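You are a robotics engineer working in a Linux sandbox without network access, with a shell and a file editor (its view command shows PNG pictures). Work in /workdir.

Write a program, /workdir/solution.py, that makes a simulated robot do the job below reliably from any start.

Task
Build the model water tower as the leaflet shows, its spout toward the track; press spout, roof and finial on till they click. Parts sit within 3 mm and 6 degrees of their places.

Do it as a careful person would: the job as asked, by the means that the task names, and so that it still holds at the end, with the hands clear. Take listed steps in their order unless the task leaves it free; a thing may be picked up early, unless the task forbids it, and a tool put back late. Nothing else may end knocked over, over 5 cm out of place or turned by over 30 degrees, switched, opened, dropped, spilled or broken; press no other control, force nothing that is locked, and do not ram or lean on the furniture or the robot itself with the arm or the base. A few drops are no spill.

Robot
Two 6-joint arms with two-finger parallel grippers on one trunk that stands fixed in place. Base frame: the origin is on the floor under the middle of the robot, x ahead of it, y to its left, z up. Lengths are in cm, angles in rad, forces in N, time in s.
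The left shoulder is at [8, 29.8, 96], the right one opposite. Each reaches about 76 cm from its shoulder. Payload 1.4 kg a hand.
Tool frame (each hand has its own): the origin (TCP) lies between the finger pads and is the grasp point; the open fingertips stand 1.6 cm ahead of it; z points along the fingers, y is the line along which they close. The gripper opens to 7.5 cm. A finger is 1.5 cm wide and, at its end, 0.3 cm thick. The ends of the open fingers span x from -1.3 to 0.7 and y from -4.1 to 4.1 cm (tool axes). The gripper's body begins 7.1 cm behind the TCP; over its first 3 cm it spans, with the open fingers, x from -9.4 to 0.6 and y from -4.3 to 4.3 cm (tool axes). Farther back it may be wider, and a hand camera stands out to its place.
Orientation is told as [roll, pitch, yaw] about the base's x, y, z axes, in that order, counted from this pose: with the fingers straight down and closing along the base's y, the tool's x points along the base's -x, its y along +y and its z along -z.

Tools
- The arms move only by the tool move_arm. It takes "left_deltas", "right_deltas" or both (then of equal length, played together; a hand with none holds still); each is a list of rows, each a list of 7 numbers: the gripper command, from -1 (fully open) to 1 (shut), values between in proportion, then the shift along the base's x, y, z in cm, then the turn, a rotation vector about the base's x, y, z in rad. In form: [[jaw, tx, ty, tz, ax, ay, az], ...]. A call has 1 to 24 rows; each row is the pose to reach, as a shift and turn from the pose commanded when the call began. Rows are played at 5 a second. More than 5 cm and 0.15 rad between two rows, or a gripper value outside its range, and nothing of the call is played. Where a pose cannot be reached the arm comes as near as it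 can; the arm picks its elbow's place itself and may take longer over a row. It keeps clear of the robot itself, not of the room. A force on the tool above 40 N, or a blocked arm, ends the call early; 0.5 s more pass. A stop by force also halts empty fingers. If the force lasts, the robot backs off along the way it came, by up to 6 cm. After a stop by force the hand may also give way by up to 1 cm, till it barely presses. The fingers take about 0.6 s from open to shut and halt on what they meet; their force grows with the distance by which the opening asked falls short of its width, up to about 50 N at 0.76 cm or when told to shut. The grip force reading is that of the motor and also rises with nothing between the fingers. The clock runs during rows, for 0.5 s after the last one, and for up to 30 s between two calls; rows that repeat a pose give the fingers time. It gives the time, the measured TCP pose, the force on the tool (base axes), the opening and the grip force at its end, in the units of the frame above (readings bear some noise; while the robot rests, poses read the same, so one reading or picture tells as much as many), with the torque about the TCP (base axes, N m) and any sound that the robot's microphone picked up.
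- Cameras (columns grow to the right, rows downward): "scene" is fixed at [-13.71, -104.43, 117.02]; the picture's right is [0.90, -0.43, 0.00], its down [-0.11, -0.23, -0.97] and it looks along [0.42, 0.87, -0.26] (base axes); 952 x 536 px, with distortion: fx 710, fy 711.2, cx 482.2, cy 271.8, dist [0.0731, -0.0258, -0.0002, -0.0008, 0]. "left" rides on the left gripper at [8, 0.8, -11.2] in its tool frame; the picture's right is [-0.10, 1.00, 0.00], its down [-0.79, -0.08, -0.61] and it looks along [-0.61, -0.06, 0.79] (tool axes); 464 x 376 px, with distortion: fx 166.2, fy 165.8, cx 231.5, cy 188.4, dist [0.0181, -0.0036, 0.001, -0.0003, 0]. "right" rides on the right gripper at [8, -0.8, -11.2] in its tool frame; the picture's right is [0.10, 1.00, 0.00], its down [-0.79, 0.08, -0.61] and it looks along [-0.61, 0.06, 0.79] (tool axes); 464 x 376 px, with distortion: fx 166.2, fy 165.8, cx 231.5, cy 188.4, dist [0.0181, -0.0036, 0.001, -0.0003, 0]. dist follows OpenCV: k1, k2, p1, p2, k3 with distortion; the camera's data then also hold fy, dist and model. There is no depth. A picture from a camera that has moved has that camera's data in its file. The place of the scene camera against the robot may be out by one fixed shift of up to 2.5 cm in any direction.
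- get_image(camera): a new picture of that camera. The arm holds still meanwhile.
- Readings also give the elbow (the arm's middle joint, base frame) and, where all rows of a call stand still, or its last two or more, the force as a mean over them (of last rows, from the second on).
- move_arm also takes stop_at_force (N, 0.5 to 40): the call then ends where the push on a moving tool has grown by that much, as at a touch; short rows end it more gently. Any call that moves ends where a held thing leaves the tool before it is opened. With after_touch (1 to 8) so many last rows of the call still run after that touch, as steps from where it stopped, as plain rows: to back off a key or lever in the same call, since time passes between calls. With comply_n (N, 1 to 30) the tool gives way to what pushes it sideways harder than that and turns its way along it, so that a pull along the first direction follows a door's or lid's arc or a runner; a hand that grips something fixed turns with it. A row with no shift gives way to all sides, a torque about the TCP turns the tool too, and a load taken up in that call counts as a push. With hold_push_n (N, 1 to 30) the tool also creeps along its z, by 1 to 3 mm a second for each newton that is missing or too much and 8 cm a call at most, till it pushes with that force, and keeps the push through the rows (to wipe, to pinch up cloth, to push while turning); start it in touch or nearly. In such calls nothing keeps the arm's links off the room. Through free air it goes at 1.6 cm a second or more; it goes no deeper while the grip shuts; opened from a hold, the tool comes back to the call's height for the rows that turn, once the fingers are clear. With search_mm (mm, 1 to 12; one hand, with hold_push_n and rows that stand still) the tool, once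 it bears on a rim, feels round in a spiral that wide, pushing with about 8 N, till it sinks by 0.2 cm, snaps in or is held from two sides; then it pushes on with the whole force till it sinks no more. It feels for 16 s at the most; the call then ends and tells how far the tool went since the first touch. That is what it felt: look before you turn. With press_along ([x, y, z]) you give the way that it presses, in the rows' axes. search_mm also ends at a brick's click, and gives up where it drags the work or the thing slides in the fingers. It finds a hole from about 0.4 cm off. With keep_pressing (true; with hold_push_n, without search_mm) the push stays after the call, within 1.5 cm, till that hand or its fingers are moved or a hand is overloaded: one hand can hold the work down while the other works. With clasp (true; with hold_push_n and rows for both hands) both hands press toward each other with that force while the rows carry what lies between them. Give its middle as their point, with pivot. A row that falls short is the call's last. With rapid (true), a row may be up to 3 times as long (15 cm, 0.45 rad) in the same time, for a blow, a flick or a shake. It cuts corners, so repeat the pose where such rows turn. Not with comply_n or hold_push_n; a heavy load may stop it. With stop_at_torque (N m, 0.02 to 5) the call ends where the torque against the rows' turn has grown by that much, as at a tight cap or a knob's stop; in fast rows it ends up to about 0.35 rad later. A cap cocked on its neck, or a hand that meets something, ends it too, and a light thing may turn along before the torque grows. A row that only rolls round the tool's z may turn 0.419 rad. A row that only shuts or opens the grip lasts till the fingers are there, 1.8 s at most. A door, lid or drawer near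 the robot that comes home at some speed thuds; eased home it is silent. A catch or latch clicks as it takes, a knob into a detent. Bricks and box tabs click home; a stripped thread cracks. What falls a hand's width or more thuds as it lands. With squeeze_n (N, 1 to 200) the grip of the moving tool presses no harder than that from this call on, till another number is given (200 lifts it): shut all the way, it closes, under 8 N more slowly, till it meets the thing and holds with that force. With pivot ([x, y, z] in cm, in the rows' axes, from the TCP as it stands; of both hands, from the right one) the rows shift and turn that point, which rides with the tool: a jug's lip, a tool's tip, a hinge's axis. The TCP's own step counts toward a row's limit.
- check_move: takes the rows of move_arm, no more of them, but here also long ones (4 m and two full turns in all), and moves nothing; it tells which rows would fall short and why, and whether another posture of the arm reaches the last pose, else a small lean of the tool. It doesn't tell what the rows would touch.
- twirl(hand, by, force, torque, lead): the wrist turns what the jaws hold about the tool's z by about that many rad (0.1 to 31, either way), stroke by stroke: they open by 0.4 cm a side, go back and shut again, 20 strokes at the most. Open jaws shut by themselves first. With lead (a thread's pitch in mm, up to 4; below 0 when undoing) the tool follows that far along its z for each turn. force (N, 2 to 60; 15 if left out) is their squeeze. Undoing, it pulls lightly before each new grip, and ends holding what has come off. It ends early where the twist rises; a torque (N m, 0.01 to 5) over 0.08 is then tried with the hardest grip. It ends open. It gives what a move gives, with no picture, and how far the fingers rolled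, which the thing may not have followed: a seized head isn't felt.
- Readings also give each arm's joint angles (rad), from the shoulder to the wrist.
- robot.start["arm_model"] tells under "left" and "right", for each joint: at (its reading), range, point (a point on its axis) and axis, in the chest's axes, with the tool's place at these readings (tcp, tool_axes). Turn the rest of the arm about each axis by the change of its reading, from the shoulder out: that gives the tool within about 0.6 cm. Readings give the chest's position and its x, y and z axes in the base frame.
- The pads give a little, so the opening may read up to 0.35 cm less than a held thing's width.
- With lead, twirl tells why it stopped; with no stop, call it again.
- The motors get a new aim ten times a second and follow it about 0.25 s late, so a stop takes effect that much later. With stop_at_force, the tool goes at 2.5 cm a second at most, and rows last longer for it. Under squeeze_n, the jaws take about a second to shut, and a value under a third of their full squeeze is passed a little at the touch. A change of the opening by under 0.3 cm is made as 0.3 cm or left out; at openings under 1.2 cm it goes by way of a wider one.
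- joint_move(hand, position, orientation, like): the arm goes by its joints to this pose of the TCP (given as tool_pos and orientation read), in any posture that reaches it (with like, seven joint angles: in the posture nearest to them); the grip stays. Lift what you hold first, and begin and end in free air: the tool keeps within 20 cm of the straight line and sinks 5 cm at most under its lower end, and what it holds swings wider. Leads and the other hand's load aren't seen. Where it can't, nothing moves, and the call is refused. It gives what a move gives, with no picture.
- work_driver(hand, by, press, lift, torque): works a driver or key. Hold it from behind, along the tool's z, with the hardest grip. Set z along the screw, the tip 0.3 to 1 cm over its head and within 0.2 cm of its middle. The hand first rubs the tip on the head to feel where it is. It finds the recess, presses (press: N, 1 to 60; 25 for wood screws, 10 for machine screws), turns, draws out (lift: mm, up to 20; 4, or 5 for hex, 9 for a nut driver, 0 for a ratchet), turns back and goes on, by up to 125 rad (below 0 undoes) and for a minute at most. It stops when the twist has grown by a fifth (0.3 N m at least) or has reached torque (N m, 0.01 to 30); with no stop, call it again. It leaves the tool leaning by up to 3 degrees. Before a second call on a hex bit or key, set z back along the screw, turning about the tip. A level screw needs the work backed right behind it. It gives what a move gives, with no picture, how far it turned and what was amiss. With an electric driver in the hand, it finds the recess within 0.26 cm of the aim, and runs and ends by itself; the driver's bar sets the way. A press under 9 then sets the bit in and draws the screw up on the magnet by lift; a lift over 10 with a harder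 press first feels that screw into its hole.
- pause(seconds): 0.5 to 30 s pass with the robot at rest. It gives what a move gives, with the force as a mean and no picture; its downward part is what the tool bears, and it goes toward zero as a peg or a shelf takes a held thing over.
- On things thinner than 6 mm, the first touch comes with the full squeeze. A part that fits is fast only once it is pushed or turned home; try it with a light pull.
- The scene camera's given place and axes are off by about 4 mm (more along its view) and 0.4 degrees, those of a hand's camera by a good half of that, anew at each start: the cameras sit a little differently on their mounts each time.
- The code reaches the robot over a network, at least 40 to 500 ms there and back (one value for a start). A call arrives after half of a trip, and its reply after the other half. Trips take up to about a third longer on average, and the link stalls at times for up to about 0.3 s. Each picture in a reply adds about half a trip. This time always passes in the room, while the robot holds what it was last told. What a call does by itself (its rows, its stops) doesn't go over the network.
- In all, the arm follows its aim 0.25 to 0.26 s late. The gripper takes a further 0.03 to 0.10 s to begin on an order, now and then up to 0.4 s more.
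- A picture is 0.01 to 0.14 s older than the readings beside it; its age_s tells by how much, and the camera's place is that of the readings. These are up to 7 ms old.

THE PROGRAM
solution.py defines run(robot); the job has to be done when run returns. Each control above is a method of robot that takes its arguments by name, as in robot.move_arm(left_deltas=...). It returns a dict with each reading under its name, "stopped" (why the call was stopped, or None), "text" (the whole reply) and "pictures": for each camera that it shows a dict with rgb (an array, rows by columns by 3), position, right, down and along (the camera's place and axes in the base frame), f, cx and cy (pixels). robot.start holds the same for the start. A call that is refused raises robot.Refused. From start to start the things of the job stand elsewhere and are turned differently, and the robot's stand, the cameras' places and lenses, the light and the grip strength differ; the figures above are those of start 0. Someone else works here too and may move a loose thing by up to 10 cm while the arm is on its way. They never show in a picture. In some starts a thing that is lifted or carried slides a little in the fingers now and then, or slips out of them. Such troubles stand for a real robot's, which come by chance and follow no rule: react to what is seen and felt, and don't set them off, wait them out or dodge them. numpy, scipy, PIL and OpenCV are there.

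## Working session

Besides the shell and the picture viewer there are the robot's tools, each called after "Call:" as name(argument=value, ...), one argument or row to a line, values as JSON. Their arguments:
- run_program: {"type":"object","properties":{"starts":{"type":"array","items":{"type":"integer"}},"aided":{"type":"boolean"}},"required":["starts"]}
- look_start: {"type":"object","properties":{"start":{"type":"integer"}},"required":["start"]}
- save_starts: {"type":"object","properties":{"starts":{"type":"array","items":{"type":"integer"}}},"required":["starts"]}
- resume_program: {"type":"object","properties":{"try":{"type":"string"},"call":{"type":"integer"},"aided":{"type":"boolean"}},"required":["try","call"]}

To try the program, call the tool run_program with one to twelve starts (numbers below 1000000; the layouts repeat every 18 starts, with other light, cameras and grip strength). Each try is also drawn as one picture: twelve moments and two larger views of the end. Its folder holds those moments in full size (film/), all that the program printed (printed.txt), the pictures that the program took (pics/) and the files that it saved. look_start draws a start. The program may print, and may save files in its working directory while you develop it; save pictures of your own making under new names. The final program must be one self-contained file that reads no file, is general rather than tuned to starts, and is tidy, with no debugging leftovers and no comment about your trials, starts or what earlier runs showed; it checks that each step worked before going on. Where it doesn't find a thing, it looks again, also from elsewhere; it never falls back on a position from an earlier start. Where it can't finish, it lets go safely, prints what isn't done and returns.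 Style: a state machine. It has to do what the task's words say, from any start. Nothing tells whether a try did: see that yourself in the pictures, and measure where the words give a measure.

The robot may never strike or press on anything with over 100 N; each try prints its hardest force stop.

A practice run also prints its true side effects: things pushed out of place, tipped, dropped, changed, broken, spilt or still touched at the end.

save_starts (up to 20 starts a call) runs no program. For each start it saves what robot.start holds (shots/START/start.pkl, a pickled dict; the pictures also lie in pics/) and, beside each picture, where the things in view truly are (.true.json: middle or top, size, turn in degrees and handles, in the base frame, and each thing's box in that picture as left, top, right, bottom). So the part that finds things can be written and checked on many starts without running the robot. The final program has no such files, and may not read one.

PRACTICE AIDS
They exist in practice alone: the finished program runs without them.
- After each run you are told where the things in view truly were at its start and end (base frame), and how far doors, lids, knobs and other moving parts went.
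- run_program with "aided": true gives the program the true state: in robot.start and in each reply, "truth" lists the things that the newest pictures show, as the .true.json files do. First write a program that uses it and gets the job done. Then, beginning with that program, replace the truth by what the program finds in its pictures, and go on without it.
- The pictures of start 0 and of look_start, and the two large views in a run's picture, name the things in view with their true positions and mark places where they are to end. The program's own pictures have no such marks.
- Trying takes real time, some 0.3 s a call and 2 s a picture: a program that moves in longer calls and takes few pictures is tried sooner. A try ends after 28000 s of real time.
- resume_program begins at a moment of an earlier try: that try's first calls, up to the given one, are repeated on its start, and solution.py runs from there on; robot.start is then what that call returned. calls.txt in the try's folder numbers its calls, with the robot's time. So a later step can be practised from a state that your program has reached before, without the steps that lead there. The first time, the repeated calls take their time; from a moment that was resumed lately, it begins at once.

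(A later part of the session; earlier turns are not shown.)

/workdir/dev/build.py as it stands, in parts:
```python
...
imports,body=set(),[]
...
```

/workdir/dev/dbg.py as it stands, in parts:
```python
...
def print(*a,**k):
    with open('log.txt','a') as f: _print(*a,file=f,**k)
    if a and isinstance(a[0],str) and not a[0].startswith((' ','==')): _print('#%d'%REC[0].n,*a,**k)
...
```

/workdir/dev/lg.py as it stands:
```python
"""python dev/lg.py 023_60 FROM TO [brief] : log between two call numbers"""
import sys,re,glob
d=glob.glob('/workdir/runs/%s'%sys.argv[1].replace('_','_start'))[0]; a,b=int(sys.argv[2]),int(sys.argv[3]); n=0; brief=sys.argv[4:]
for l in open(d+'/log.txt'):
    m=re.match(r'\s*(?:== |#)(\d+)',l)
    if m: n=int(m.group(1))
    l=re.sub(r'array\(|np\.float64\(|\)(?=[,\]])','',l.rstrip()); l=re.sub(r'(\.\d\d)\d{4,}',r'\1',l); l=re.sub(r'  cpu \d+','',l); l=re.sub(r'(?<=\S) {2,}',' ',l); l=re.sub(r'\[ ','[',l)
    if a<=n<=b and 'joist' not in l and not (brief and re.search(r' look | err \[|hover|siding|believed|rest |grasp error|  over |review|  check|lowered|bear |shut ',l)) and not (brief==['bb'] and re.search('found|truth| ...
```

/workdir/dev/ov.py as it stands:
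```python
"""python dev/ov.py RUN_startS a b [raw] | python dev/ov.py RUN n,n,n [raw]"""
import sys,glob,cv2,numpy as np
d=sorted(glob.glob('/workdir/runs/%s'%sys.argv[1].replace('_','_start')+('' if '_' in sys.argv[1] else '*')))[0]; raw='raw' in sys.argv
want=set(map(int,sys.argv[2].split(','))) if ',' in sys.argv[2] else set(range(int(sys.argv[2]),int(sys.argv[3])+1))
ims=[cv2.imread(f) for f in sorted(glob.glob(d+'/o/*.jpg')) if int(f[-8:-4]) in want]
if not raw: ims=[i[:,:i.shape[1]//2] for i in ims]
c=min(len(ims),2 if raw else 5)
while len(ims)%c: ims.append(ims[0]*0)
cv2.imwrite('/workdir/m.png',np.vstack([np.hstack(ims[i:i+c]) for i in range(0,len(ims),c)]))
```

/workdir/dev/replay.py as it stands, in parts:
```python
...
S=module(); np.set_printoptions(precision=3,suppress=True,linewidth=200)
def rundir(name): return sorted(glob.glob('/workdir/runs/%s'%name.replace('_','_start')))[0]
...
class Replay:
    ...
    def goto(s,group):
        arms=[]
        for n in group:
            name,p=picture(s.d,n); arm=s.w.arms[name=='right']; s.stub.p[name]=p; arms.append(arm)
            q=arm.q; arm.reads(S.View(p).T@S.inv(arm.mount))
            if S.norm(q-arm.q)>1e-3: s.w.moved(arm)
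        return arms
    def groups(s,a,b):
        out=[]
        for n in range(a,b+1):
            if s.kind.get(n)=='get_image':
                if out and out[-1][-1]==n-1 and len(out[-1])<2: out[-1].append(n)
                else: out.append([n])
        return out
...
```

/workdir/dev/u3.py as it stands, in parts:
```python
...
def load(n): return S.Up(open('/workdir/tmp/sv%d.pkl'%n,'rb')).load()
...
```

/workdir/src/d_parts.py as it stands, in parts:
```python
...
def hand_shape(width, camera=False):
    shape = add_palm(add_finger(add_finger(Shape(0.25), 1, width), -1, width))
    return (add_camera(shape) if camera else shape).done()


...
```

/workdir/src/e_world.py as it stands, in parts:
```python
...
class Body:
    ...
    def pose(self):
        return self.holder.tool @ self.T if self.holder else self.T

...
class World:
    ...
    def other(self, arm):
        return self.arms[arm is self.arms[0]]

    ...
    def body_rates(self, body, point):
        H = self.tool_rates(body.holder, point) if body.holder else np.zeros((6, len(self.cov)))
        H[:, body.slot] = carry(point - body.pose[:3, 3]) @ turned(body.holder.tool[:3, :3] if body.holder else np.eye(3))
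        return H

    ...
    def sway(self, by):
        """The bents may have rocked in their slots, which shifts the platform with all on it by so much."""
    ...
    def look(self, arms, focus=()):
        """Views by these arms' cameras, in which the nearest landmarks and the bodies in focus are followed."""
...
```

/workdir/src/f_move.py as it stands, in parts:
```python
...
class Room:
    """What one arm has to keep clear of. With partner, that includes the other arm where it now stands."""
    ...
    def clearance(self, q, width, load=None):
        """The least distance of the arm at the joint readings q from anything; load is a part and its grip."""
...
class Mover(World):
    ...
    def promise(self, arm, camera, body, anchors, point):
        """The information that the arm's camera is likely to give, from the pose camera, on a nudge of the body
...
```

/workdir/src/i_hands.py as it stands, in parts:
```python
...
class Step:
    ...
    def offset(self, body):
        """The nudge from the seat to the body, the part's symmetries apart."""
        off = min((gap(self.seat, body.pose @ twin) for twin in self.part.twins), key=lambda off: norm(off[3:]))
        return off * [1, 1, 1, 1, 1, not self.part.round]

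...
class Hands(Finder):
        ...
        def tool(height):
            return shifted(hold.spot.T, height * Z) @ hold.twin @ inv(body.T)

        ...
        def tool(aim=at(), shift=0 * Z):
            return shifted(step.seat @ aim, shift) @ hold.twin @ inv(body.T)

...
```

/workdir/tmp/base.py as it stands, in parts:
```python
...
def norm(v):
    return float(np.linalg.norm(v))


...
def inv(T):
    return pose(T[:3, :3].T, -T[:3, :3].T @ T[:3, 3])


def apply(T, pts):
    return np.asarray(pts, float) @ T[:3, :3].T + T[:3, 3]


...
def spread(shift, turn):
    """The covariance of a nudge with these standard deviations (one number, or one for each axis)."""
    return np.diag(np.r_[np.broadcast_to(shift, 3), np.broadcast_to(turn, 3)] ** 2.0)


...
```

Call:
resume_program(
  try="029_start14",
  call=35,
  aided=true,
)

```text
start 14: the program ran to its end; ended at 272 s after 243 calls; force stops 3, the hardest at 45 N; side effects: tower frost is still touched; picture: runs/030_start14/film.png
truly, at the start (base frame, cm): water tower footing middle [51.1, 3.1, 73.0], turned -33.0 degrees; frost casing middle [45.8, -9.9, 73.3], turned 90.0 degrees; trestle bent middle [35.9, -18.0, 76.6], turned -91.0 degrees; trestle bent middle [45.9, -18.1, 76.6], turned -91.0 degrees; tank platform middle [30.9, 23.2, 73.4], turned -13.0 degrees; water tank middle [55.0, 35.6, 74.9], turned -29.0 degrees; tower ladder middle [45.8, -28.1, 79.2], turned -91.0 degrees; water spout middle [47.4, 37.0, 72.7], turned 90.0 degrees; tank roof middle [46.4, 20.2, 74.3], turned -38.0 degrees; roof finial middle [31.7, 6.3, 72.6], turned 120.0 degrees; trestle parts rack middle [40.9, -22.6, 72.8], turned -91.0 degrees; tank parts rack middle [42.5, 26.0, 72.8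], turned -90.0 degrees
truly, at the end (base frame, cm): water tower footing middle [51.2, 3.2, 73.0], turned -33.0 degrees; frost casing middle [52.4, 4.7, 79.5], turned -123.0 degrees; trestle bent middle [35.9, -18.0, 76.6], turned -91.0 degrees; trestle bent middle [45.9, -18.1, 76.6], turned -91.0 degrees; tank platform middle [30.9, 23.2, 73.4], turned -13.0 degrees; water tank middle [55.0, 35.6, 74.9], turned -29.0 degrees; tower ladder middle [45.8, -28.1, 79.2], turned -91.0 degrees; water spout middle [47.4, 37.0, 72.7], turned 90.0 degrees; tank roof middle [46.4, 20.2, 74.3], turned -38.0 degrees; roof finial middle [31.7, 6.3, 72.6], turned 120.0 degrees; tank parts rack middle [42.5, 26.0, 72.8], turned -90.0 degrees; water tower leaflet middle [76.5, 7.5, 85.3], turned -94.0 degrees; trestle parts rack middle [40.9, -22.6, 72.8], turned -91.0 degrees
#58 TRIAL 0 0 True z 76.7 tilt 1 footing [51.1  3.1 73. ] -33.0 est [-0.05  0.16  0.06  0.01  0.    0.  ] calls 23
#81 TRIAL 0.15 0.15 False z 77.5 tilt 1 footing [51.1  3.1 73. ] -33.0 est [ 0.7   0.09  0.8  -0.04  0.   -0.01] calls 19
#104 TRIAL -0.15 0.15 False z 77.5 tilt 2 footing [51.2  3.2 73. ] -33.0 est [ 0.22  0.23  0.65 -0.02 -0.01  0.  ] calls 19
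#125 TRIAL 0.15 -0.15 False z 78.4 tilt 3 footing [51.2  3.2 73. ] -33.0 est [ 0.38 -0.03  1.47  0.04  0.01 -0.01] calls 17
#146 TRIAL -0.15 -0.15 the frost casing meets something above its seat z 78.2 tilt 2 footing [51.2  3.2 73. ] -33.0 est [ 0.02  0.14  1.44  0.02 -0.    0.  ] calls 17
#167 TRIAL 0 0.22 the right arm was stopped: stopped in row 2 (right hand): the force on the tool passed its limit at 40 N (the readings are from after the stop); the commanded pose is now the measured one z 78.5 tilt 4 footing [51.2  3.2 73. ] -33.0 est [ 0.61  0.51  1.81  0.05  0.01 -0.01] calls 17
#197 TRIAL 0 -0.22 the frost casing meets something above its seat z 78.1 tilt 1 footing [51.2  3.2 73. ] -33.0 est [ 0.05 -0.07  1.32  0.01 -0.01  0.  ] calls 26
#218 TRIAL 0.22 0 the frost casing meets something above its seat z 78.2 tilt 2 footing [51.2  3.2 73. ] -33.0 est [ 0.55 -0.05  1.49  0.02 -0.01 -0.  ] calls 17
#250 TRIAL -0.22 0 the right arm was stopped: stopped in row 2 (right hand): the force on the tool passed its limit at 45 N (the readings are from after the stop); the commanded pose is now the measured one z 78.4 tilt 4 footing [51.2  3.2 73. ] -33.0 est [-0.03  0.46  1.73  0.04  0.02 -0.01] calls 28
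#274 TRIAL 0 0 the right arm was stopped: stopped in row 2 (right hand): the force on the tool passed its limit at 40 N (the readings are from after the stop); the commanded pose is now the measured one z 78.5 tilt 3 footing [51.2  3.2 73. ] -33.0 est [ 0.43  0.34  1.79  0.05  0.   -0.01] calls 20
#278 stopped for the test
```

```bash
cd /workdir; python dev/lg.py 030_14 30 130 | grep -v " look " | cut -c1-170; python dev/ov.py 030_14 49,50,57,58,80,81,103,104,124,125
```

```text
== 35 FIT frost casing
         casing err [-0.04 -0.02 -0.06] y-91 t0
         casing err [-0.12 0.08 -0.02] y-91 t1
         casing err [0.05 -0.02 0.03] y-89 t9
         casing err [-0.05 0. -0.01] y-88 t10
         casing err [0.06 -0.02 0. ] y-88 t9
  hover [-0.028 0.005 1.08 -0. 0.001 -0.002]
     slide [-0.248 -0.189 0.886] [-2.2 -0.6 1.4]
     slide [-0.419 0.181 0.774] [-6.9 -6.2 6.2]
     slide [-0.245 0.126 0.763] [-3.8 -3.4 5.8]
     slide [-0.216 0.162 0.435] [-1.4 -1.1 3.3]
     slide [-0.209 0.153 0.065] [-2.1 -3.1 5.4]
         ('tank rack', 1, 5.5, 63, 0.77, 0.74, 0.28, 'TAKEN') casing err [-0.05 0.12 -0. ] y-89 t1
TRIAL 0 0 True z 76.7 tilt 1 footing [51.1 3.1 73. ] -33.0 est [-0.05 0.16 0.06 0.01 0. 0. ] calls 23
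         casing err [0. 0.08 0.01] y-89 t0
         casing err [-0.03 -0.01 0.05] y-89 t1
         casing err [-0.05 0.12 0.03] y-90 t9
         casing err [0.08 -0.11 -0.06] y-90 t9
         casing err [0.01 0.01 -0.02] y-90 t9
  hover [-0.049 0.045 1.056 -0.001 -0.005 0.001]
     slide [0.342 -0.144 0.887] [-3.4 -0.8 2.9]
     slide [0.143 0.282 0.877] [-8.4 -6.8 8.5]
     slide [0.002 0.386 0.955] [-0.7 -3.8 4.6]
     slide [0.108 0.392 0.814] [-6.1 -6.5 8.6]
     slide [0.299 0.675 0.793] [-0.5 -0.4 3.7]
         ('frost casing', 1, 8.3, 92, 0.67, 0.72, 0, 'TAKEN') casing err [-0.02 0.03 -0.06] y-89 t1
TRIAL 0.15 0.15 False z 77.5 tilt 1 footing [51.1 3.1 73. ] -33.0 est [0.7 0.09 0.8 -0.04 0. -0.01] calls 19
         casing err [-0.05 -0. 0.01] y-89 t3
         casing err [-0.15 0.09 -0. ] y-89 t0
         casing err [-0.11 0.07 0. ] y-90 t9
         casing err [-0. -0.07 0. ] y-89 t9
         casing err [-0.01 -0.05 -0.06] y-90 t9
  hover [-0.036 -0.071 1.01 -0.001 0.001 0.001]
     slide [0.245 -0.205 0.826] [-2.2 -1.3 1.6]
     slide [0.062 0.202 0.821] [-8.2 -6.1 7.7]
     slide [-0.076 0.327 0.882] [-4.8 -7.2 7.2]
     slide [0.009 0.368 0.811] [-2.6 -3.7 5.8]
     slide [0.055 0.517 0.773] [-5.2 -7.1 7.8]
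         casing err [-0.02 0.18 -0.22] y-88 t2
TRIAL -0.15 0.15 False z 77.5 tilt 2 footing [51.2 3.2 73. ] -33.0 est [0.22 0.23 0.65 -0.02 -0.01 0. ] calls 19
         casing err [0.02 0.09 0.02] y-89 t4
         casing err [0.08 -0.08 -0.05] y-88 t0
         casing err [0.13 -0.08 -0.03] y-88 t0
         casing err [0.08 -0.05 -0.13] y-88 t1
         casing err [0.04 -0.03 -0.17] y-89 t1
  hover [0.01 -0.027 1.196 -0.001 0.001 -0.002]
     over 0.15 sunk -0.53 [-8.3 -7.6 17.5]
     over 0.4 sunk -0.53 [-10.1 -9.1 23.1]
     over 0.7 sunk -0.59 [-13. -13.2 30. ]
         casing err [-0.1 0.23 -0.3 ] y-90 t3
TRIAL 0.15 -0.15 False z 78.4 tilt 3 footing [51.2 3.2 73. ] -33.0 est [0.38 -0.03 1.47 0.04 0.01 -0.01] calls 17
         casing err [0.01 0.05 0.05] y-89 t1
```

View /workdir/m.png

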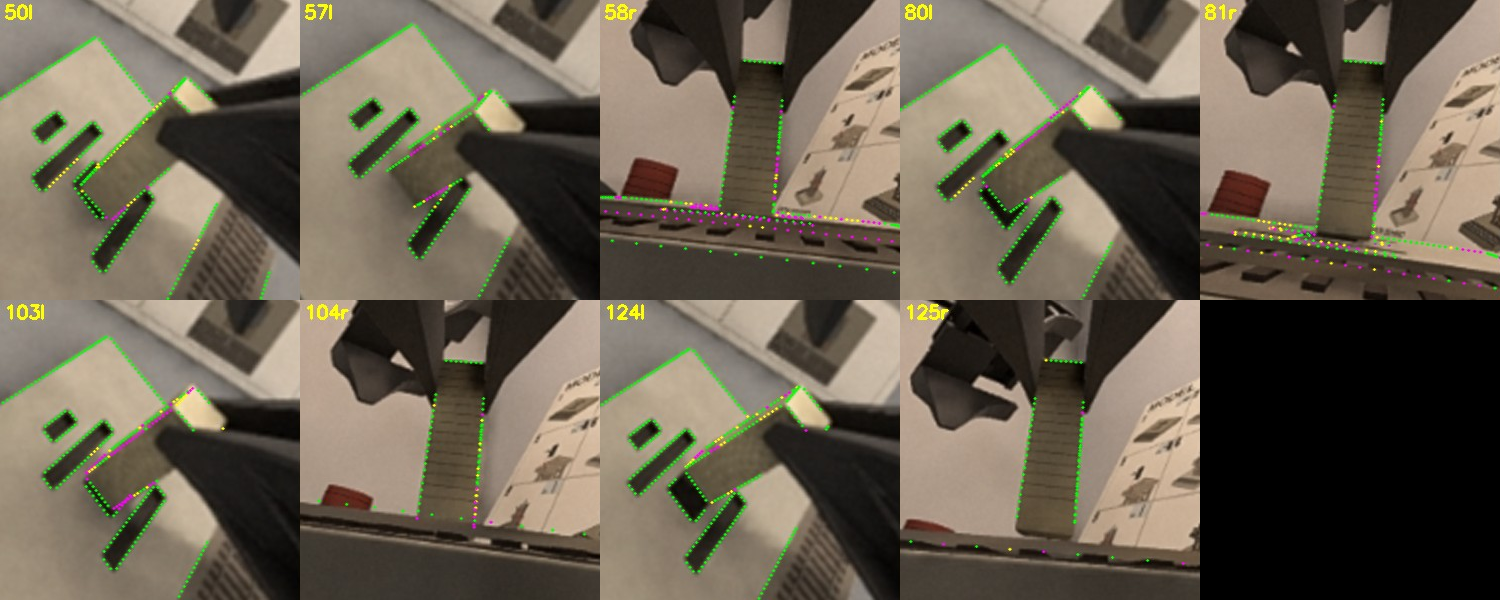

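```bash
cd /workdir/dev; cat replay.py; cat > w1.py <<'EOF'
from replay import *
S.print=lambda *a,**k:None
r=Replay('030_14',35); w=r.w; step,body=w.step,w.body; arm=body.holder; w.other(arm).width=7.5
for g in r.groups(36,280):
    vs=w.look(r.goto(g),step.bases+[body])
    V=S.apply(arm.tool,S.hand_shape(2.0,True).vertices); i=V[:,2].argmin()
    print(g,'cam',arm.camera[:3,3].round(2),'low',V[i].round(2),S.hand_shape(2.0,True).vertices[i],'down in tool',(-arm.tool[2,:3]).round(2),'clear %.2f'%S.Room(w,arm,[body]).clearance(arm.q,arm.width),'foot z %.2f'%w.footing.T[2,3])
    if g[-1]>170: break
EOF
export OMP_NUM_THREADS=1; python w1.py
```

```text
"""Replays the looks of a run from a checkpoint with the present src.  from replay import *"""
import sys,os,glob,json,re,subprocess,types,builtins
import numpy as np, cv2
def module():
    out='/workdir/tmp/sol_%d.py'%os.getpid()
    subprocess.run(['python','/workdir/dev/build.py','out='+out],check=True)
    m=types.ModuleType('solution'); src=open(out).read(); os.remove(out); sys.modules['solution']=m
    exec(compile(src,'sol','exec'),m.__dict__); m.print=builtins.print; m.World.look=m._look
    return m
S=module(); np.set_printoptions(precision=3,suppress=True,linewidth=200)
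def rundir(name): return sorted(glob.glob('/workdir/runs/%s'%name.replace('_','_start')))[0]
IDX={}
def picture(d,n):
    if d not in IDX:
        fs=sorted((x for x in glob.glob(d+'/pics/*.json') if 'true' not in x and '/000_' not in x),key=lambda x:int(os.path.basename(x).split('_')[0]))
        ns=[int(l.split()[0]) for l in open(d+'/calls.txt') if 'get_image' in l]
        IDX[d]=dict(zip(ns[::-1],fs[::-1]))
    f=[IDX[d][n]]
    p=json.load(open(f[0])); p['rgb']=cv2.imread(f[0][:-4]+'png')[...,::-1].copy()
    return f[0].split('_')[-1][:-5],p
class Stub:
    def get_image(s,camera): return {'pictures':{camera:s.p[camera]}}
class Replay:
    def __init__(s,name,call):
        s.d=rundir(name); s.n=call
        s.w,s.state=S.Up(open(s.d+'/ck%04d.pkl'%call,'rb')).load()
        s.kind={int(l.split()[0]):l.split()[-1] for l in open(s.d+'/calls.txt')}
        s.stub=Stub(); s.stub.p={}
        for a in s.w.arms:
            a.robot=s.stub
            if not hasattr(a,'rested'): a.rested=a.q
            if not hasattr(a,'lens'):
                p=json.load(open(s.d+'/pics/000_%s.json'%a.name)); p['rgb']=np.zeros((376,464,3)); a.lens=S.View(p)
    def goto(s,group):
        arms=[]
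        for n in group:
            name,p=picture(s.d,n); arm=s.w.arms[name=='right']; s.stub.p[name]=p; arms.append(arm)
            q=arm.q; arm.reads(S.View(p).T@S.inv(arm.mount))
            if S.norm(q-arm.q)>1e-3: s.w.moved(arm)
        return arms
    def groups(s,a,b):
        out=[]
        for n in range(a,b+1):
            if s.kind.get(n)=='get_image':
                if out and out[-1][-1]==n-1 and len(out[-1])<2: out[-1].append(n)
                else: out.append([n])
        return out
fits_text=S.fits_text
def sheet(ims,c,name='/workdir/m.png'):
    ims=list(ims)
    while len(ims)%c: ims.append(ims[0]*0)
    cv2.imwrite(name,np.vstack([np.hstack(ims[i:i+c]) for i in range(0,len(ims),c)])[...,::-1])
[38] cam [ 41.9  -12.12  81.68] low [ 39.98 -10.79  79.77] [  9.9   1.6 -10.6] down in tool [0.95 0.02 0.3 ] clear 3.59 foot z 73.99
[41, 42] cam [44.72 -8.29 76.92] low [42.82 -6.91 75.02] [  9.9   1.6 -10.6] down in tool [0.96 0.01 0.29] clear 2.41 foot z 73.99
[44, 45] cam [44.82 -8.1  78.13] low [45.29 -8.54 76.17] [  9.9  -1.6 -10.6] down in tool [ 0.91 -0.11  0.4 ] clear 2.08 foot z 73.99
[47, 48] cam [45.09 -8.33 77.76] low [45.54 -8.76 75.79] [  9.9  -1.6 -10.6] down in tool [ 0.91 -0.12  0.4 ] clear 2.03 foot z 73.99
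[50, 51] cam [45.06 -8.31 77.51] low [45.52 -8.74 75.55] [  9.9  -1.6 -10.6] down in tool [ 0.91 -0.12  0.4 ] clear 2.17 foot z 73.99
[57, 58] cam [45.15 -8.21 74.52] low [45.93 -8.54 72.64] [  9.9  -1.6 -10.6] down in tool [ 0.96 -0.    0.28] clear 0.03 foot z 74.00
[61, 62] cam [45.04 -8.29 75.97] low [43.11 -6.96 74.08] [  9.9   1.6 -10.6] down in tool [0.96 0.   0.29] clear 1.52 foot z 74.00
[64, 65] cam [45.12 -8.24 76.66] low [43.21 -6.89 74.76] [  9.9   1.6 -10.6] down in tool [0.96 0.01 0.28] clear 2.18 foot z 74.00
[67, 68] cam [45.1  -8.36 77.86] low [43.25 -7.33 75.73] [  9.9   1.6 -10.6] down in tool [0.91 0.12 0.39] clear 2.32 foot z 74.00
[70, 71] cam [45.29 -7.95 78.03] low [43.47 -6.94 75.86] [  9.9   1.6 -10.6] down in tool [0.91 0.13 0.39] clear 2.15 foot z 74.00
[73, 74] cam [45.16 -8.09 77.54] low [43.34 -7.07 75.37] [  9.9   1.6 -10.6] down in tool [0.91 0.13 0.39] clear 2.25 foot z 74.00
[80, 81] cam [46.03 -7.83 74.84] low [44.18 -6.45 72.9 ] [  9.9   1.6 -10.6] down in tool [0.97 0.03 0.24] clear 0.23 foot z 74.00
[84, 85] cam [45.37 -8.2  76.52] low [43.45 -6.87 74.63] [  9.9   1.6 -10.6] down in tool [0.96 0.01 0.28] clear 2.06 foot z 74.00
[87, 88] cam [45.4  -7.88 76.13] low [43.54 -6.45 74.24] [  9.9   1.6 -10.6] down in tool [0.97 0.01 0.22] clear 1.61 foot z 74.00
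[90, 91] cam [45.21 -8.   77.1 ] low [43.42 -6.88 74.95] [  9.9   1.6 -10.6] down in tool [0.93 0.12 0.33] clear 2.30 foot z 74.00
[93, 94] cam [45.2  -7.72 77.06] low [43.41 -6.62 74.9 ] [  9.9   1.6 -10.6] down in tool [0.93 0.12 0.34] clear 2.29 foot z 74.00
[96, 97] cam [45.17 -7.89 76.67] low [43.39 -6.79 74.51] [  9.9   1.6 -10.6] down in tool [0.93 0.12 0.33] clear 1.92 foot z 73.99
[103, 104] cam [45.85 -7.79 73.86] low [44.04 -6.31 71.95] [  9.9   1.6 -10.6] down in tool [0.98 0.02 0.19] clear -0.59 foot z 73.99
[107, 108] cam [45.32 -7.81 75.59] low [43.48 -6.35 73.7 ] [  9.9   1.6 -10.6] down in tool [0.98 0.01 0.22] clear 1.09 foot z 73.99
[110, 111] cam [45.68 -7.67 75.2 ] low [43.87 -6.13 73.33] [  9.9   1.6 -10.6] down in tool [0.99 0.01 0.15] clear 0.70 foot z 73.99
[113, 114] cam [45.68 -7.92 74.01] low [43.9  -6.34 72.14] [  9.9   1.6 -10.6] down in tool [0.99 0.01 0.15] clear -0.32 foot z 73.99
[116, 117] cam [45.64 -7.8  73.73] low [43.86 -6.22 71.87] [  9.9   1.6 -10.6] down in tool [0.99 0.   0.14] clear -0.69 foot z 73.99
[119, 120] cam [45.64 -7.83 73.72] low [43.87 -6.23 71.86] [  9.9   1.6 -10.6] down in tool [0.99 0.   0.14] clear -0.73 foot z 73.99
[124, 125] cam [46.   -7.61 73.74] low [46.93 -7.64 71.88] [  9.9  -1.6 -10.6] down in tool [ 0.99 -0.03  0.11] clear -0.90 foot z 73.99
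[128, 129] cam [45.48 -7.84 75.27] low [46.42 -7.93 73.42] [  9.9  -1.6 -10.6] down in tool [ 0.99 -0.01  0.14] clear 0.81 foot z 73.99
[131, 132] cam [45.18 -7.4  74.93] low [46.12 -7.5  73.08] [  9.9  -1.6 -10.6] down in tool [ 0.99 -0.    0.14] clear 0.43 foot z 73.99
[134, 135] cam [45.16 -7.62 73.95] low [46.1  -7.72 72.1 ] [  9.9  -1.6 -10.6] down in tool [ 0.99 -0.    0.14] clear -0.36 foot z 73.99
[137, 138] cam [45.34 -7.26 73.73] low [46.31 -7.33 71.89] [  9.9  -1.6 -10.6] down in tool [ 0.99 -0.    0.13] clear -0.71 foot z 73.99
[140, 141] cam [45.32 -7.25 73.74] low [46.29 -7.32 71.9 ] [  9.9  -1.6 -10.6] down in tool [ 0.99 -0.    0.12] clear -0.71 foot z 73.99
[143, 144] cam [45.37 -7.27 73.74] low [46.34 -7.32 71.9 ] [  9.9  -1.6 -10.6] down in tool [ 0.99 -0.    0.12] clear -0.73 foot z 73.99
[145, 146] cam [45.38 -7.25 73.74] low [46.34 -7.31 71.89] [  9.9  -1.6 -10.6] down in tool [ 0.99 -0.    0.12] clear -0.73 foot z 73.99
[149, 150] cam [45.03 -7.57 75.37] low [43.31 -5.92 73.51] [  9.9   1.6 -10.6] down in tool [0.99 0.   0.14] clear 0.90 foot z 73.99
[152, 153] cam [45.42 -7.08 74.97] low [43.71 -5.41 73.11] [  9.9   1.6 -10.6] down in tool [0.99 0.   0.13] clear 0.46 foot z 73.99
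[155, 156] cam [45.33 -7.05 74.15] low [46.28 -7.13 72.29] [  9.9  -1.6 -10.6] down in tool [ 0.99 -0.    0.14] clear -0.36 foot z 73.99
[158, 159] cam [45.43 -7.03 73.99] low [43.69 -5.4  72.12] [  9.9   1.6 -10.6] down in tool [0.99 0.01 0.14] clear -0.54 foot z 73.99
[161, 162] cam [45.45 -7.05 73.91] low [43.72 -5.4  72.05] [  9.9   1.6 -10.6] down in tool [0.99 0.   0.14] clear -0.62 foot z 73.99
[166, 167] cam [45.88 -6.94 73.76] low [46.82 -6.95 71.89] [  9.9  -1.6 -10.6] down in tool [ 0.99 -0.03  0.1 ] clear -0.63 foot z 73.99
[170, 171] cam [45.55 -6.89 75.05] low [46.48 -6.91 73.18] [  9.9  -1.6 -10.6] down in tool [ 0.99 -0.03  0.11] clear 0.58 foot z 73.99
```

```bash
cd /workdir; ls runs/030_start14/film | head; python - <<'EOF'
from PIL import Image
import glob
print(sorted(glob.glob('/workdir/runs/030_start14/pics/*.png'))[:3])
EOF
```

```text
00_0s.png
01_18s.png
02_61s.png
03_84s.png
04_102s.png
05_115s.png
06_135s.png
07_152s.png
08_178s.png
09_210s.png
['/workdir/runs/030_start14/pics/042_right.png', '/workdir/runs/030_start14/pics/046_right.png', '/workdir/runs/030_start14/pics/050_left.png']
```

View /workdir/runs/030_start14/film.png

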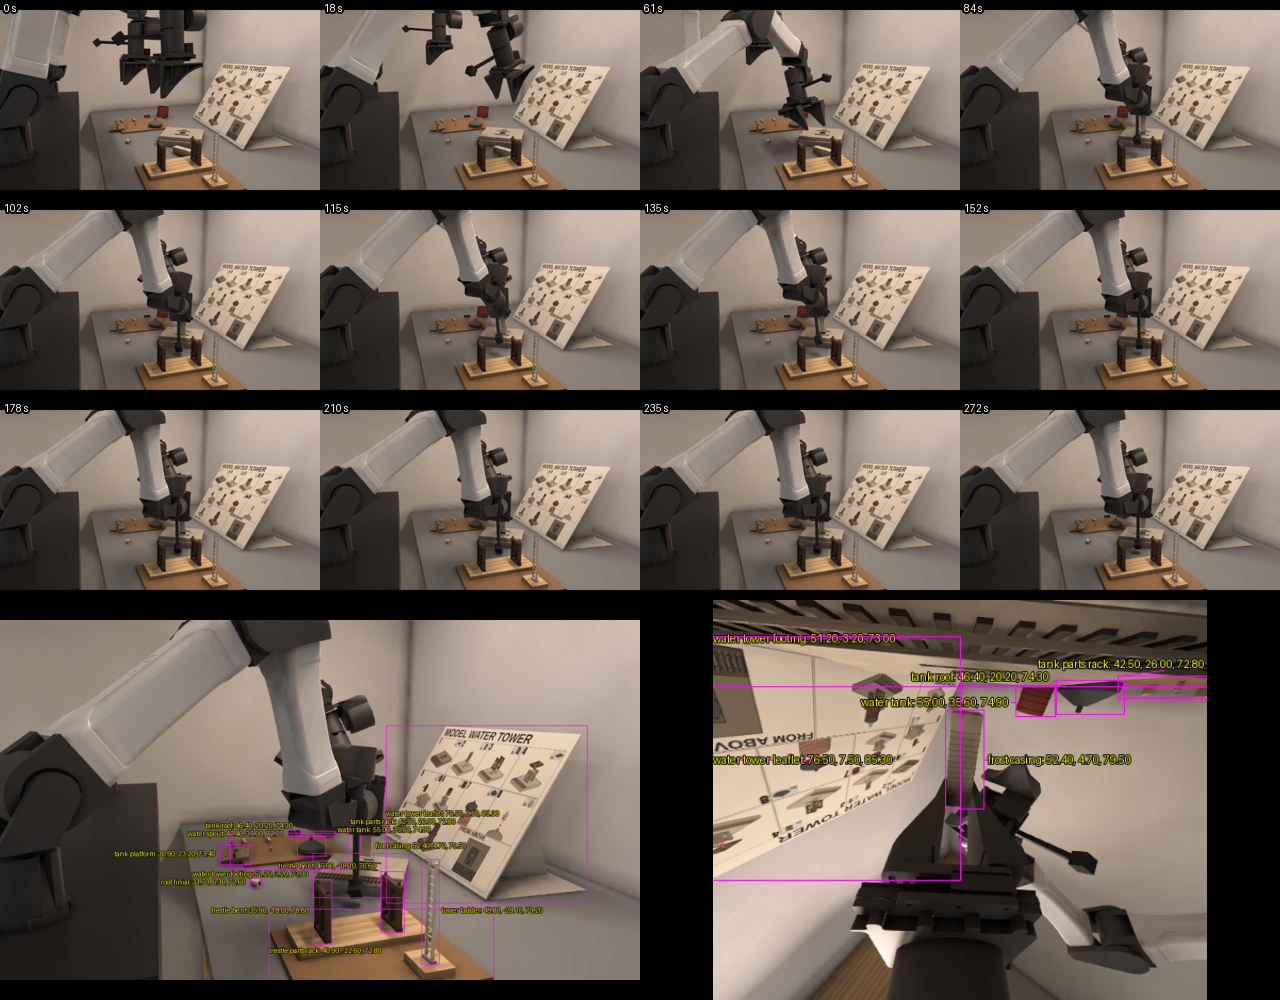

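```bash
cd /workdir; cp src/i_hands.py tmp/i_hands_slide.py; cp src_bak8/i_hands.py src/i_hands.py; python dev/lg.py 029_12 942 1010 | cut -c1-170 | head -80; python dev/ov.py 029_12 957,958,1003,1004,1050,1051,1159,1160,1161
```

```text
   #942 look r foo[0.75/25] tre[0.83/38]
      believed 128 ladder [35.864 1.565 81.228] [-0.994 -0.003 -0.107] 0.93/79 0.68/83 0.65/85
      found 131 ladder [35.656 1.158 81.409] [-0.995 -0.003 -0.104] 0.88/71 0.73/89 0.69/86
      found 129 ladder [35.863 1.562 81.243] [-0.994 -0.003 -0.106] 0.93/78 0.69/82 0.67/85
== 942 PLAN ladder
   plan [('left', [34.1, -1.2, 82.9], [0.08, 0.09, -0.99], 0.24, None, ('left', [59.4, -2.3, 82.9], [0.12, -0.99, -0.11], 0.24, 0.84] 2.88
== 942 FIT ladder
   #947 look l foo[!0.51/6] ladder[0.60/75]
         ladder err [0.14 0.63 0.22] y-1 t1
   #951 look r foo[0.61/218 s10] ladder[0.45/44]
   #952 look l foo[0.63/59 s13] ladder[0.71/77]
         ladder err [-0.03 0.32 0.13] y-2 t1
   #954 look r foo[0.63/215] ladder[0.54/20]
   #955 look l foo[0.66/121 s10] ladder[0.63/78]
         ('ladder', 1, 5.9, 85, 0.58, 0.61, 0, 'TAKEN') ladder err [-0.15 0.27 0.16] y-1 t1
   #957 look r foo[0.65/215] ladder[0.51/17]
   #958 look l foo[0.69/119] ladder[0.59/78]
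         ladder err [-0.09 0.42 0.09] y-2 t1
   #960 look r foo[0.64/214] ladder[0.48/20]
   #961 look l foo[0.66/120] ladder[0.59/76]
         ladder err [-0.08 0.35 0.1 ] y-2 t1
  hover [0. 0. 0.] [0.124 -0.116 1.032 0.002 -0.005 0.002]
   #963 look r foo[0.64/215] ladder[0.40/6]
   #964 look l foo[0.65/120] ladder[0.58/77]
         ladder err [-0.07 0.32 0.21] y-2 t1
  hover [0. 0. 0.] [-0.152 0.01 0.934 -0.005 0.007 0.003]
   #966 look r foo[0.63/215] ladder[0.55/13]
   #967 look l foo[0.67/122] ladder[0.55/78]
         ladder err [-0.1 0.41 0.15] y-2 t2
  hover [0. 0. 0.] [-0.039 0.028 1.079 0. 0. -0.004]
     over 0.15 sunk 0.01 [1.5 1. 2.2]
     over 0.4 sunk 0.07 [-3.3 1.4 3.7]
     over 0.7 sunk 0.11 [-4.6 2.6 4.9]
   #972 look r foo[0.66/215] ladder[0.59/13]
   #973 look l foo[0.65/124] ladder[0.56/77]
         ladder err [-0.05 0.34 0.11] y-2 t2
  hover [-0.044 0.041 0. ] [-0.117 -0.057 1.034 -0.002 0.005 -0.001]
   #975 look r foo[0.65/215] ladder[0.62/15]
   #976 look l foo[0.67/123] ladder[0.57/78]
         ladder err [-0.15 0.35 0.13] y-2 t1
  hover [-0.044 0.041 0. ] [0.011 0.054 1.057 -0.002 0.001 0. ]
     over 0.15 sunk 0.02 [0. 0.5 1.8]
     over 0.4 sunk 0.10 [-4.2 2.5 3.6]
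     over 0.7 sunk 0.16 [-4.7 2.5 4.1]
   #981 look r foo[0.66/215] ladder[0.61/20]
   #982 look l foo[0.67/121] ladder[0.65/76]
         ladder err [-0.12 0.27 0.18] y0 t2
  hover [0.007 -0.085 0.037] [0.088 -0.021 1.108 0.012 -0.007 0.032]
   #984 look r foo[0.67/216] ladder[0.66/19]
   #985 look l foo[0.68/118] ladder[0.63/76]
         ladder err [-0.11 0.28 0.16] y0 t1
  hover [0.007 -0.085 0.037] [0.082 -0.056 1.093 0.005 -0.005 0.033]
     over 0.15 sunk -0.05 [-0.9 0.8 1.9]
     over 0.4 sunk -0.00 [0.1 -0.3 2.6]
     over 0.7 sunk 0.06 [0.6 -0.2 4. ]
   #991 look r foo[0.64/219] ladder[0.56/20]
   #992 look l foo[0.71/110] ladder[0.63/76]
         ladder err [-0.13 0.49 0.34] y-2 t1
   #994 look r foo[0.64/214] ladder[0.53/22]
   #995 look l foo[0.68/111] ladder[0.66/75]
         ladder err [-0.14 0.47 0.26] y-1 t0
   #997 look r foo[0.65/214] ladder[0.62/19]
   #998 look l foo[0.67/121] ladder[0.56/74]
         ladder err [-0.12 0.43 0.27] y-2 t0
   #1000 look r foo[0.63/214] ladder[0.64/17]
   #1001 look l foo[0.65/122] ladder[0.57/76]
         ladder err [-0.1 0.4 0.25] y-2 t1
  hover [0. 0. 0.] [-0.024 0.04 1.078 0.003 -0.001 -0.001]
     over 0.15 sunk -0.05 [-2.2 1.9 2.8]
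     over 0.4 sunk -0.00 [-1.1 0.7 3.7]
     over 0.7 sunk 0.09 [-3.4 3.5 6.1]
   #1006 look r foo[0.64/214] ladder[0.55/15]
   #1007 look l foo[0.65/118] ladder[0.55/77]
         ladder err [-0.08 0.45 0.25] y-4 t1
  hover [0.063 0.082 -0.037] [0.026 0.048 0.975 -0.004 0.009 -0.034]
     over 0.15 sunk -0.10 [-3.7 1.4 2.3]
     over 0.4 sunk -0.05 [0.3 0.7 3.1]
     over 0.7 sunk 0.02 [-3. 0.7 5.7]
```

View /workdir/m.png

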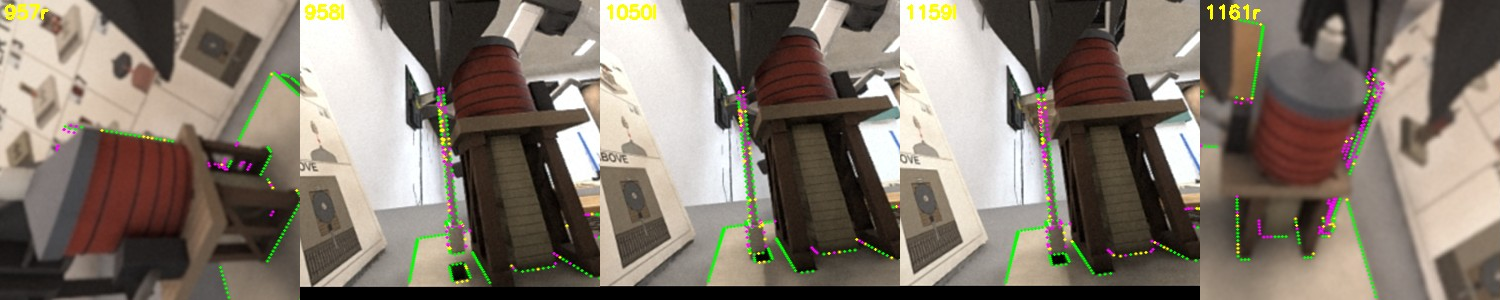

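```bash
cd /workdir/dev; cat > w2.py <<'EOF'
from replay import *
import pickle,time
S.print=lambda *a,**k:None
def truths(d):
    out={}
    with open(d+'/truth.pkl','rb') as f:
        while True:
            try: n,t=pickle.load(f); out[n]=t
            except EOFError: return out
def err(T,n,b):
    for m in range(n,n-3,-1):
        c=T.get(m,{}).get(b.name)
        if c: return b.centre-min(c,key=lambda t:S.norm(t[0]-b.centre))[0]
res=[]
for name in sys.argv[1:]:
    d=rundir(name); T=truths(d)
    marks=[(int(m.group(1)),m.group(2)) for m in re.finditer(r'^== (\d+) (\w+)',open(d+'/log.txt').read(),re.M)]
    for (a,st),(b,_) in zip(marks,marks[1:]):
        if st!='FIT': continue
        r=Replay(name,a); w=r.w; step,body=w.step,w.body; t=time.process_time()
        if r.state!='FIT' or not body.holder: continue
        arm=body.holder; w.other(arm).width=7.5; w.sway(.1); es=[]
        for g in r.groups(a+1,b)[:6]:
            vs=w.look(r.goto(g),step.bases+[body])
            e=err(T,g[-1],body); f=[err(T,g[-1],x) for x in step.bases]
            if e is not None and all(x is not None for x in f) and step.offset(body)[2]<step.mouth+.7:
                es.append(e-np.mean(f,0)); p=body.pose[:3,3]
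                C=np.linalg.inv(np.linalg.inv(S.spread(0.3,0.05))+sum(w.promise(x,x.camera,body,step.anchors,p) for x in w.arms))[:2,:2]
                H=w.body_rates(body,p)-w.body_rates(step.base,p); K=(H@w.cov@H.T)[:2,:2]
        if es:
            e=np.mean(es[:4],0)[:2]; l,V=np.linalg.eigh(C); lk,Vk=np.linalg.eigh(K)
            print(name,a,body.name[-6:],'promise sd',np.sqrt(l).round(3),'err',np.abs(e@V).round(2),'| filter sd',np.sqrt(lk).round(3),'err',np.abs(e@Vk).round(2),flush=True)
EOF
export OMP_NUM_THREADS=1; nproc; for r in 029_12 029_14 029_9 029_60 029_11 029_17 029_59 028_62; do python w2.py $r > /tmp/w2_$r.txt 2>&1 & done; wait; cat /tmp/w2_*.txt | sort -k3,3 -s
```

```text
1
Still running in the background as job /tmp/bash_jobs.1000/a0bc9490b23b (pid 10527).
```

```bash
cd /workdir; cat /tmp/w2_*.txt | sort -k3,3 -s; python dev/lg.py 029_59 20 48 | cut -c1-200; sed -n 18,48p runs/029_start59/calls.txt | tr '\n' ';'
```

```text
028_62 219 atform promise sd [0.026 0.048] err [0.06 0.03] | filter sd [0.013 0.023] err [0.06 0.02]
029_11 183 atform promise sd [0.037 0.058] err [0.04 0.04] | filter sd [0.017 0.025] err [0.02 0.05]
029_12 351 atform promise sd [0.028 0.031] err [0.01 0.03] | filter sd [0.015 0.023] err [0.03 0.02]
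029_14 517 atform promise sd [0.019 0.028] err [0.03 0.02] | filter sd [0.012 0.018] err [0.04 0.02]
029_17 191 atform promise sd [0.027 0.032] err [0.04 0.02] | filter sd [0.018 0.02 ] err [0.03 0.02]
029_59 262 atform promise sd [0.023 0.064] err [0.04 0.11] | filter sd [0.015 0.025] err [0.04 0.11]
029_60 292 atform promise sd [0.024 0.034] err [0.01 0.  ] | filter sd [0.014 0.023] err [0.01 0.  ]
029_9 307 atform promise sd [0.015 0.022] err [0.04 0.01] | filter sd [0.011 0.013] err [0.04 0.01]
028_62 117 bent promise sd [0.029 0.037] err [0.05 0.06] | filter sd [0.016 0.026] err [0.02 0.08]
028_62 166 bent promise sd [0.032 0.045] err [0.05 0.07] | filter sd [0.016 0.029] err [0.07 0.05]
029_11 90 bent promise sd [0.027 0.043] err [0.04 0.07] | filter sd [0.018 0.044] err [0.05 0.06]
029_11 132 bent promise sd [0.031 0.054] err [0.01 0.07] | filter sd [0.015 0.033] err [0.02 0.06]
029_12 90 bent promise sd [0.029 0.038] err [0.02 0.01] | filter sd [0.018 0.027] err [0.02 0.01]
029_12 135 bent promise sd [0.034 0.043] err [0.03 0.02] | filter sd [0.017 0.032] err [0.04 0.  ]
029_12 273 bent promise sd [0.034 0.074] err [0.05 0.13] | filter sd [0.017 0.046] err [0.05 0.14]
029_14 251 bent promise sd [0.026 0.03 ] err [0.04 0.13] | filter sd [0.015 0.023] err [0.01 0.14]
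029_14 306 bent promise sd [0.029 0.04 ] err [0.03 0.1 ] | filter sd [0.015 0.03 ] err [0.02 0.1 ]
029_14 427 bent promise sd [0.023 0.03 ] err [0.04 0.05] | filter sd [0.019 0.029] err [0.03 0.05]
029_17 87 bent promise sd [0.033 0.042] err [0.01 0.04] | filter sd [0.018 0.033] err [0.01 0.04]
029_17 139 bent promise sd [0.032 0.047] err [0.01 0.05] | filter sd [0.02  0.048] err [0.   0.05]
029_59 159 bent promise sd [0.023 0.038] err [0.07 0.07] | filter sd [0.014 0.027] err [0.07 0.07]
029_59 213 bent promise sd [0.028 0.048] err [0.1  0.08] | filter sd [0.016 0.045] err [0.12 0.06]
029_60 176 bent promise sd [0.024 0.033] err [0.02 0.04] | filter sd [0.015 0.025] err [0.02 0.04]
029_60 246 bent promise sd [0.022 0.039] err [0.03 0.05] | filter sd [0.014 0.032] err [0.04 0.05]
029_9 174 bent promise sd [0.027 0.033] err [0.02 0.03] | filter sd [0.015 0.023] err [0.02 0.03]
029_9 249 bent promise sd [0.03  0.035] err [0.04 0.01] | filter sd [0.017 0.023] err [0.04 0.02]
028_62 63 casing promise sd [0.021 0.036] err [0.01 0.04] | filter sd [0.013 0.027] err [0.01 0.04]
029_11 45 casing promise sd [0.031 0.038] err [0.   0.01] | filter sd [0.017 0.023] err [0.01 0.  ]
029_12 42 casing promise sd [0.026 0.031] err [0.01 0.01] | filter sd [0.025 0.031] err [0.01 0.01]
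029_14 35 casing promise sd [0.031 0.041] err [0.04 0.02] | filter sd [0.023 0.038] err [0.04 0.02]
029_14 204 casing promise sd [0.023 0.035] err [0.   0.02] | filter sd [0.014 0.026] err [0.   0.02]
029_17 44 casing promise sd [0.031 0.045] err [0.1 0. ] | filter sd [0.02  0.025] err [0.08 0.05]
029_59 107 casing promise sd [0.023 0.041] err [0.05 0.03] | filter sd [0.013 0.029] err [0.05 0.03]
029_60 113 casing promise sd [0.03  0.053] err [0.01 0.02] | filter sd [0.013 0.033] err [0.01 0.02]
029_9 48 casing promise sd [0.026 0.032] err [0.02 0.01] | filter sd [0.015 0.024] err [0.01 0.02]
028_62 317 spout promise sd [0.026 0.052] err [0.05 0.04] | filter sd [0.013 0.023] err [0.04 0.05]
029_11 301 spout promise sd [0.03  0.041] err [0.03 0.  ] | filter sd [0.014 0.024] err [0.03 0.  ]
029_12 433 spout promise sd [0.027 0.052] err [0.03 0.05] | filter sd [0.016 0.025] err [0.05 0.04]
029_14 622 spout promise sd [0.028 0.035] err [0.   0.06] | filter sd [0.014 0.021] err [0.01 0.05]
029_17 344 spout promise sd [0.037 0.059] err [0.01 0.01] | filter sd [0.021 0.042] err [0.01 0.01]
029_59 382 spout promise sd [0.023 0.032] err [0.06 0.05] | filter sd [0.015 0.026] err [0.04 0.07]
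029_60 467 spout promise sd [0.026 0.038] err [0.03 0.02] | filter sd [0.019 0.022] err [0.01 0.04]
029_9 368 spout promise sd [0.023 0.041] err [0.06 0.09] | filter sd [0.013 0.025] err [0.06 0.09]
028_62 390 tank promise sd [0.02 0.03] err [0.05 0.03] | filter sd [0.013 0.018] err [0.06 0.  ]
029_11 380 tank promise sd [0.026 0.03 ] err [0.01 0.02] | filter sd [0.015 0.022] err [0.02 0.02]
029_12 527 tank promise sd [0.019 0.026] err [0.05 0.12] | filter sd [0.011 0.017] err [0.05 0.12]
029_17 420 tank promise sd [0.022 0.023] err [0.03 0.07] | filter sd [0.013 0.016] err [0.01 0.08]
== 20 CHOOSE 
== 20 INSPECT frost casing
   #23 look r tre[0.62/127]
   #28 look r tre[0.57/160] foo[0.73/90]
      believed (211, 'frost casing', [55.824, -20.721, 72.966], [-0.986, -0.167, -0.005], '0.75/89 0.66/89')
      found 211 frost casing [55.824 -20.721 72.966] [-0.986 -0.167 -0.005] 0.75/89 0.66/89
      found 211 frost casing [55.816 -20.682 72.976] [-0.986 -0.166 -0.001] 0.75/89 0.65/89
      rest frost casing [-0. -0. 0.034 -0.003 0.004 0. ] 0.28
      siding [0.036 0.012] [100. 86.]
      siding [0.034 0.025] [75. 90.]
      siding [0.038 0.012] [66. 79.]
      upright -1.44 [-0.986 -0.167 -0.004]
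== 28 PLAN frost casing
      truth [56.2 -20.8 73. ] (100.0, 90) est [55.823 -20.721 72.992] -80 90
   plan [('right', [56. , -20.7, 74.2], [0.21, 0.04, -0.98], 2.0, 3.7, ('right', [56. , -20.7, 74.2], [0.21, 0.04, -0.98], 2.0, 3.7] inf
== 28 TAKE frost casing
   #31 look r tre[0.76/84] foo[0.78/205] casing[0.76/71]
         ('frost casing', 1, 4.9, 69, 0.69, 0.76, 0.33, 'TAKEN') casing err [-0.1 -0.04 0.26] y273 t90
   #33 look r tre[0.76/93] foo[0.77/218] casing[0.64/71]
         casing err [-0.15 -0.06 0.3 ] y273 t90
   #35 look r tre[0.72/100] foo[0.76/213] casing[0.53/72]
         casing err [-0.15 -0.06 0.27] y273 t90
  grasp error [1.669 0.577 -0.918 0.017 -0.085 0.004]
   #37 look r tre[0.65/99 s17] foo[0.76/187] casing[0.54/58]
         casing err [-0.15 -0.06 0.24] y273 t90
  grasp error [2.738 1.193 -0.472 0.041 -0.115 0.002]
   #38 TRUE MOVE ladder [45.4 -24.2 79.2] [44.4 -24.9 79.1] -86.0 18
   #39 look r tre[0.74/78 s9] foo[0.81/105] casing[0.43/84 s10]
         casing err [-0.13 -0.07 0.21] y273 t90
  grasp error [-0.629 0.101 0.738 0.001 0.02 0.019]
   #40 TRUE MOVE frost casing [56.2 -20.8 73. ] [56.5 -21.5 73. ] 106.0 90
  shut 1.91 2.0 [-10.4 -4.4 18.2]
   #43 look r tre[0.67/32] foo[0.83/69] casing[0.65/59]
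         casing err [-0.07 -0.06 0.14] y281 t80
== 43 PLAN frost casing
   plan [('right', [61. , -19.3, 75.3], [0.34, 0.12, -0.93], 1.91, None, ('right', [38.9, 1.5, 74.2], [0.34, 0.12, -0.93], 1.91, 3.61] inf
== 43 SET_DOWN frost casing
   #46 look r foo[0.48/39] tre[0.56/99 s11] casing[0.47/59]
         casing err [-0.19 0.05 0.28] y281 t81
   #48 look r foo[0.59/32] tre[0.55/93] casing[0.50/59]
         casing err [-0.13 0.03 0.17] y281 t80
  lowered [-0.004 0.103 0.474] [-0.8 -1.5 9.7] [-0.032 0.066 0.134 -0.004 -0.002 0.004]
18 20.2 s get_image;19 21.9 s move_arm;20 22.1 s get_image;21 57.2 s move_arm;22 58.3 s move_arm;23 58.6 s get_image;24 60.1 s move_arm;25 65.7 s move_arm;26 68.2 s move_arm;27 69.6 s move_arm;28 69.8 s get_image;29 76.7 s move_arm;30 77.8 s move_arm;31 78.0 s get_image;32 79.3 s move_arm;33 79.6 s get_image;34 81.5 s move_arm;35 81.8 s get_image;36 83.9 s move_arm;37 84.1 s get_image;38 86.8 s move_arm;39 87.0 s get_image;40 90.2 s move_arm;41 91.5 s move_arm;42 93.9 s move_arm;43 94.1 s get_image;44 97.0 s move_arm;45 100.8 s move_arm;46 101.0 s get_image;47 102.3 s move_arm;48 102.6 s get_image;
```

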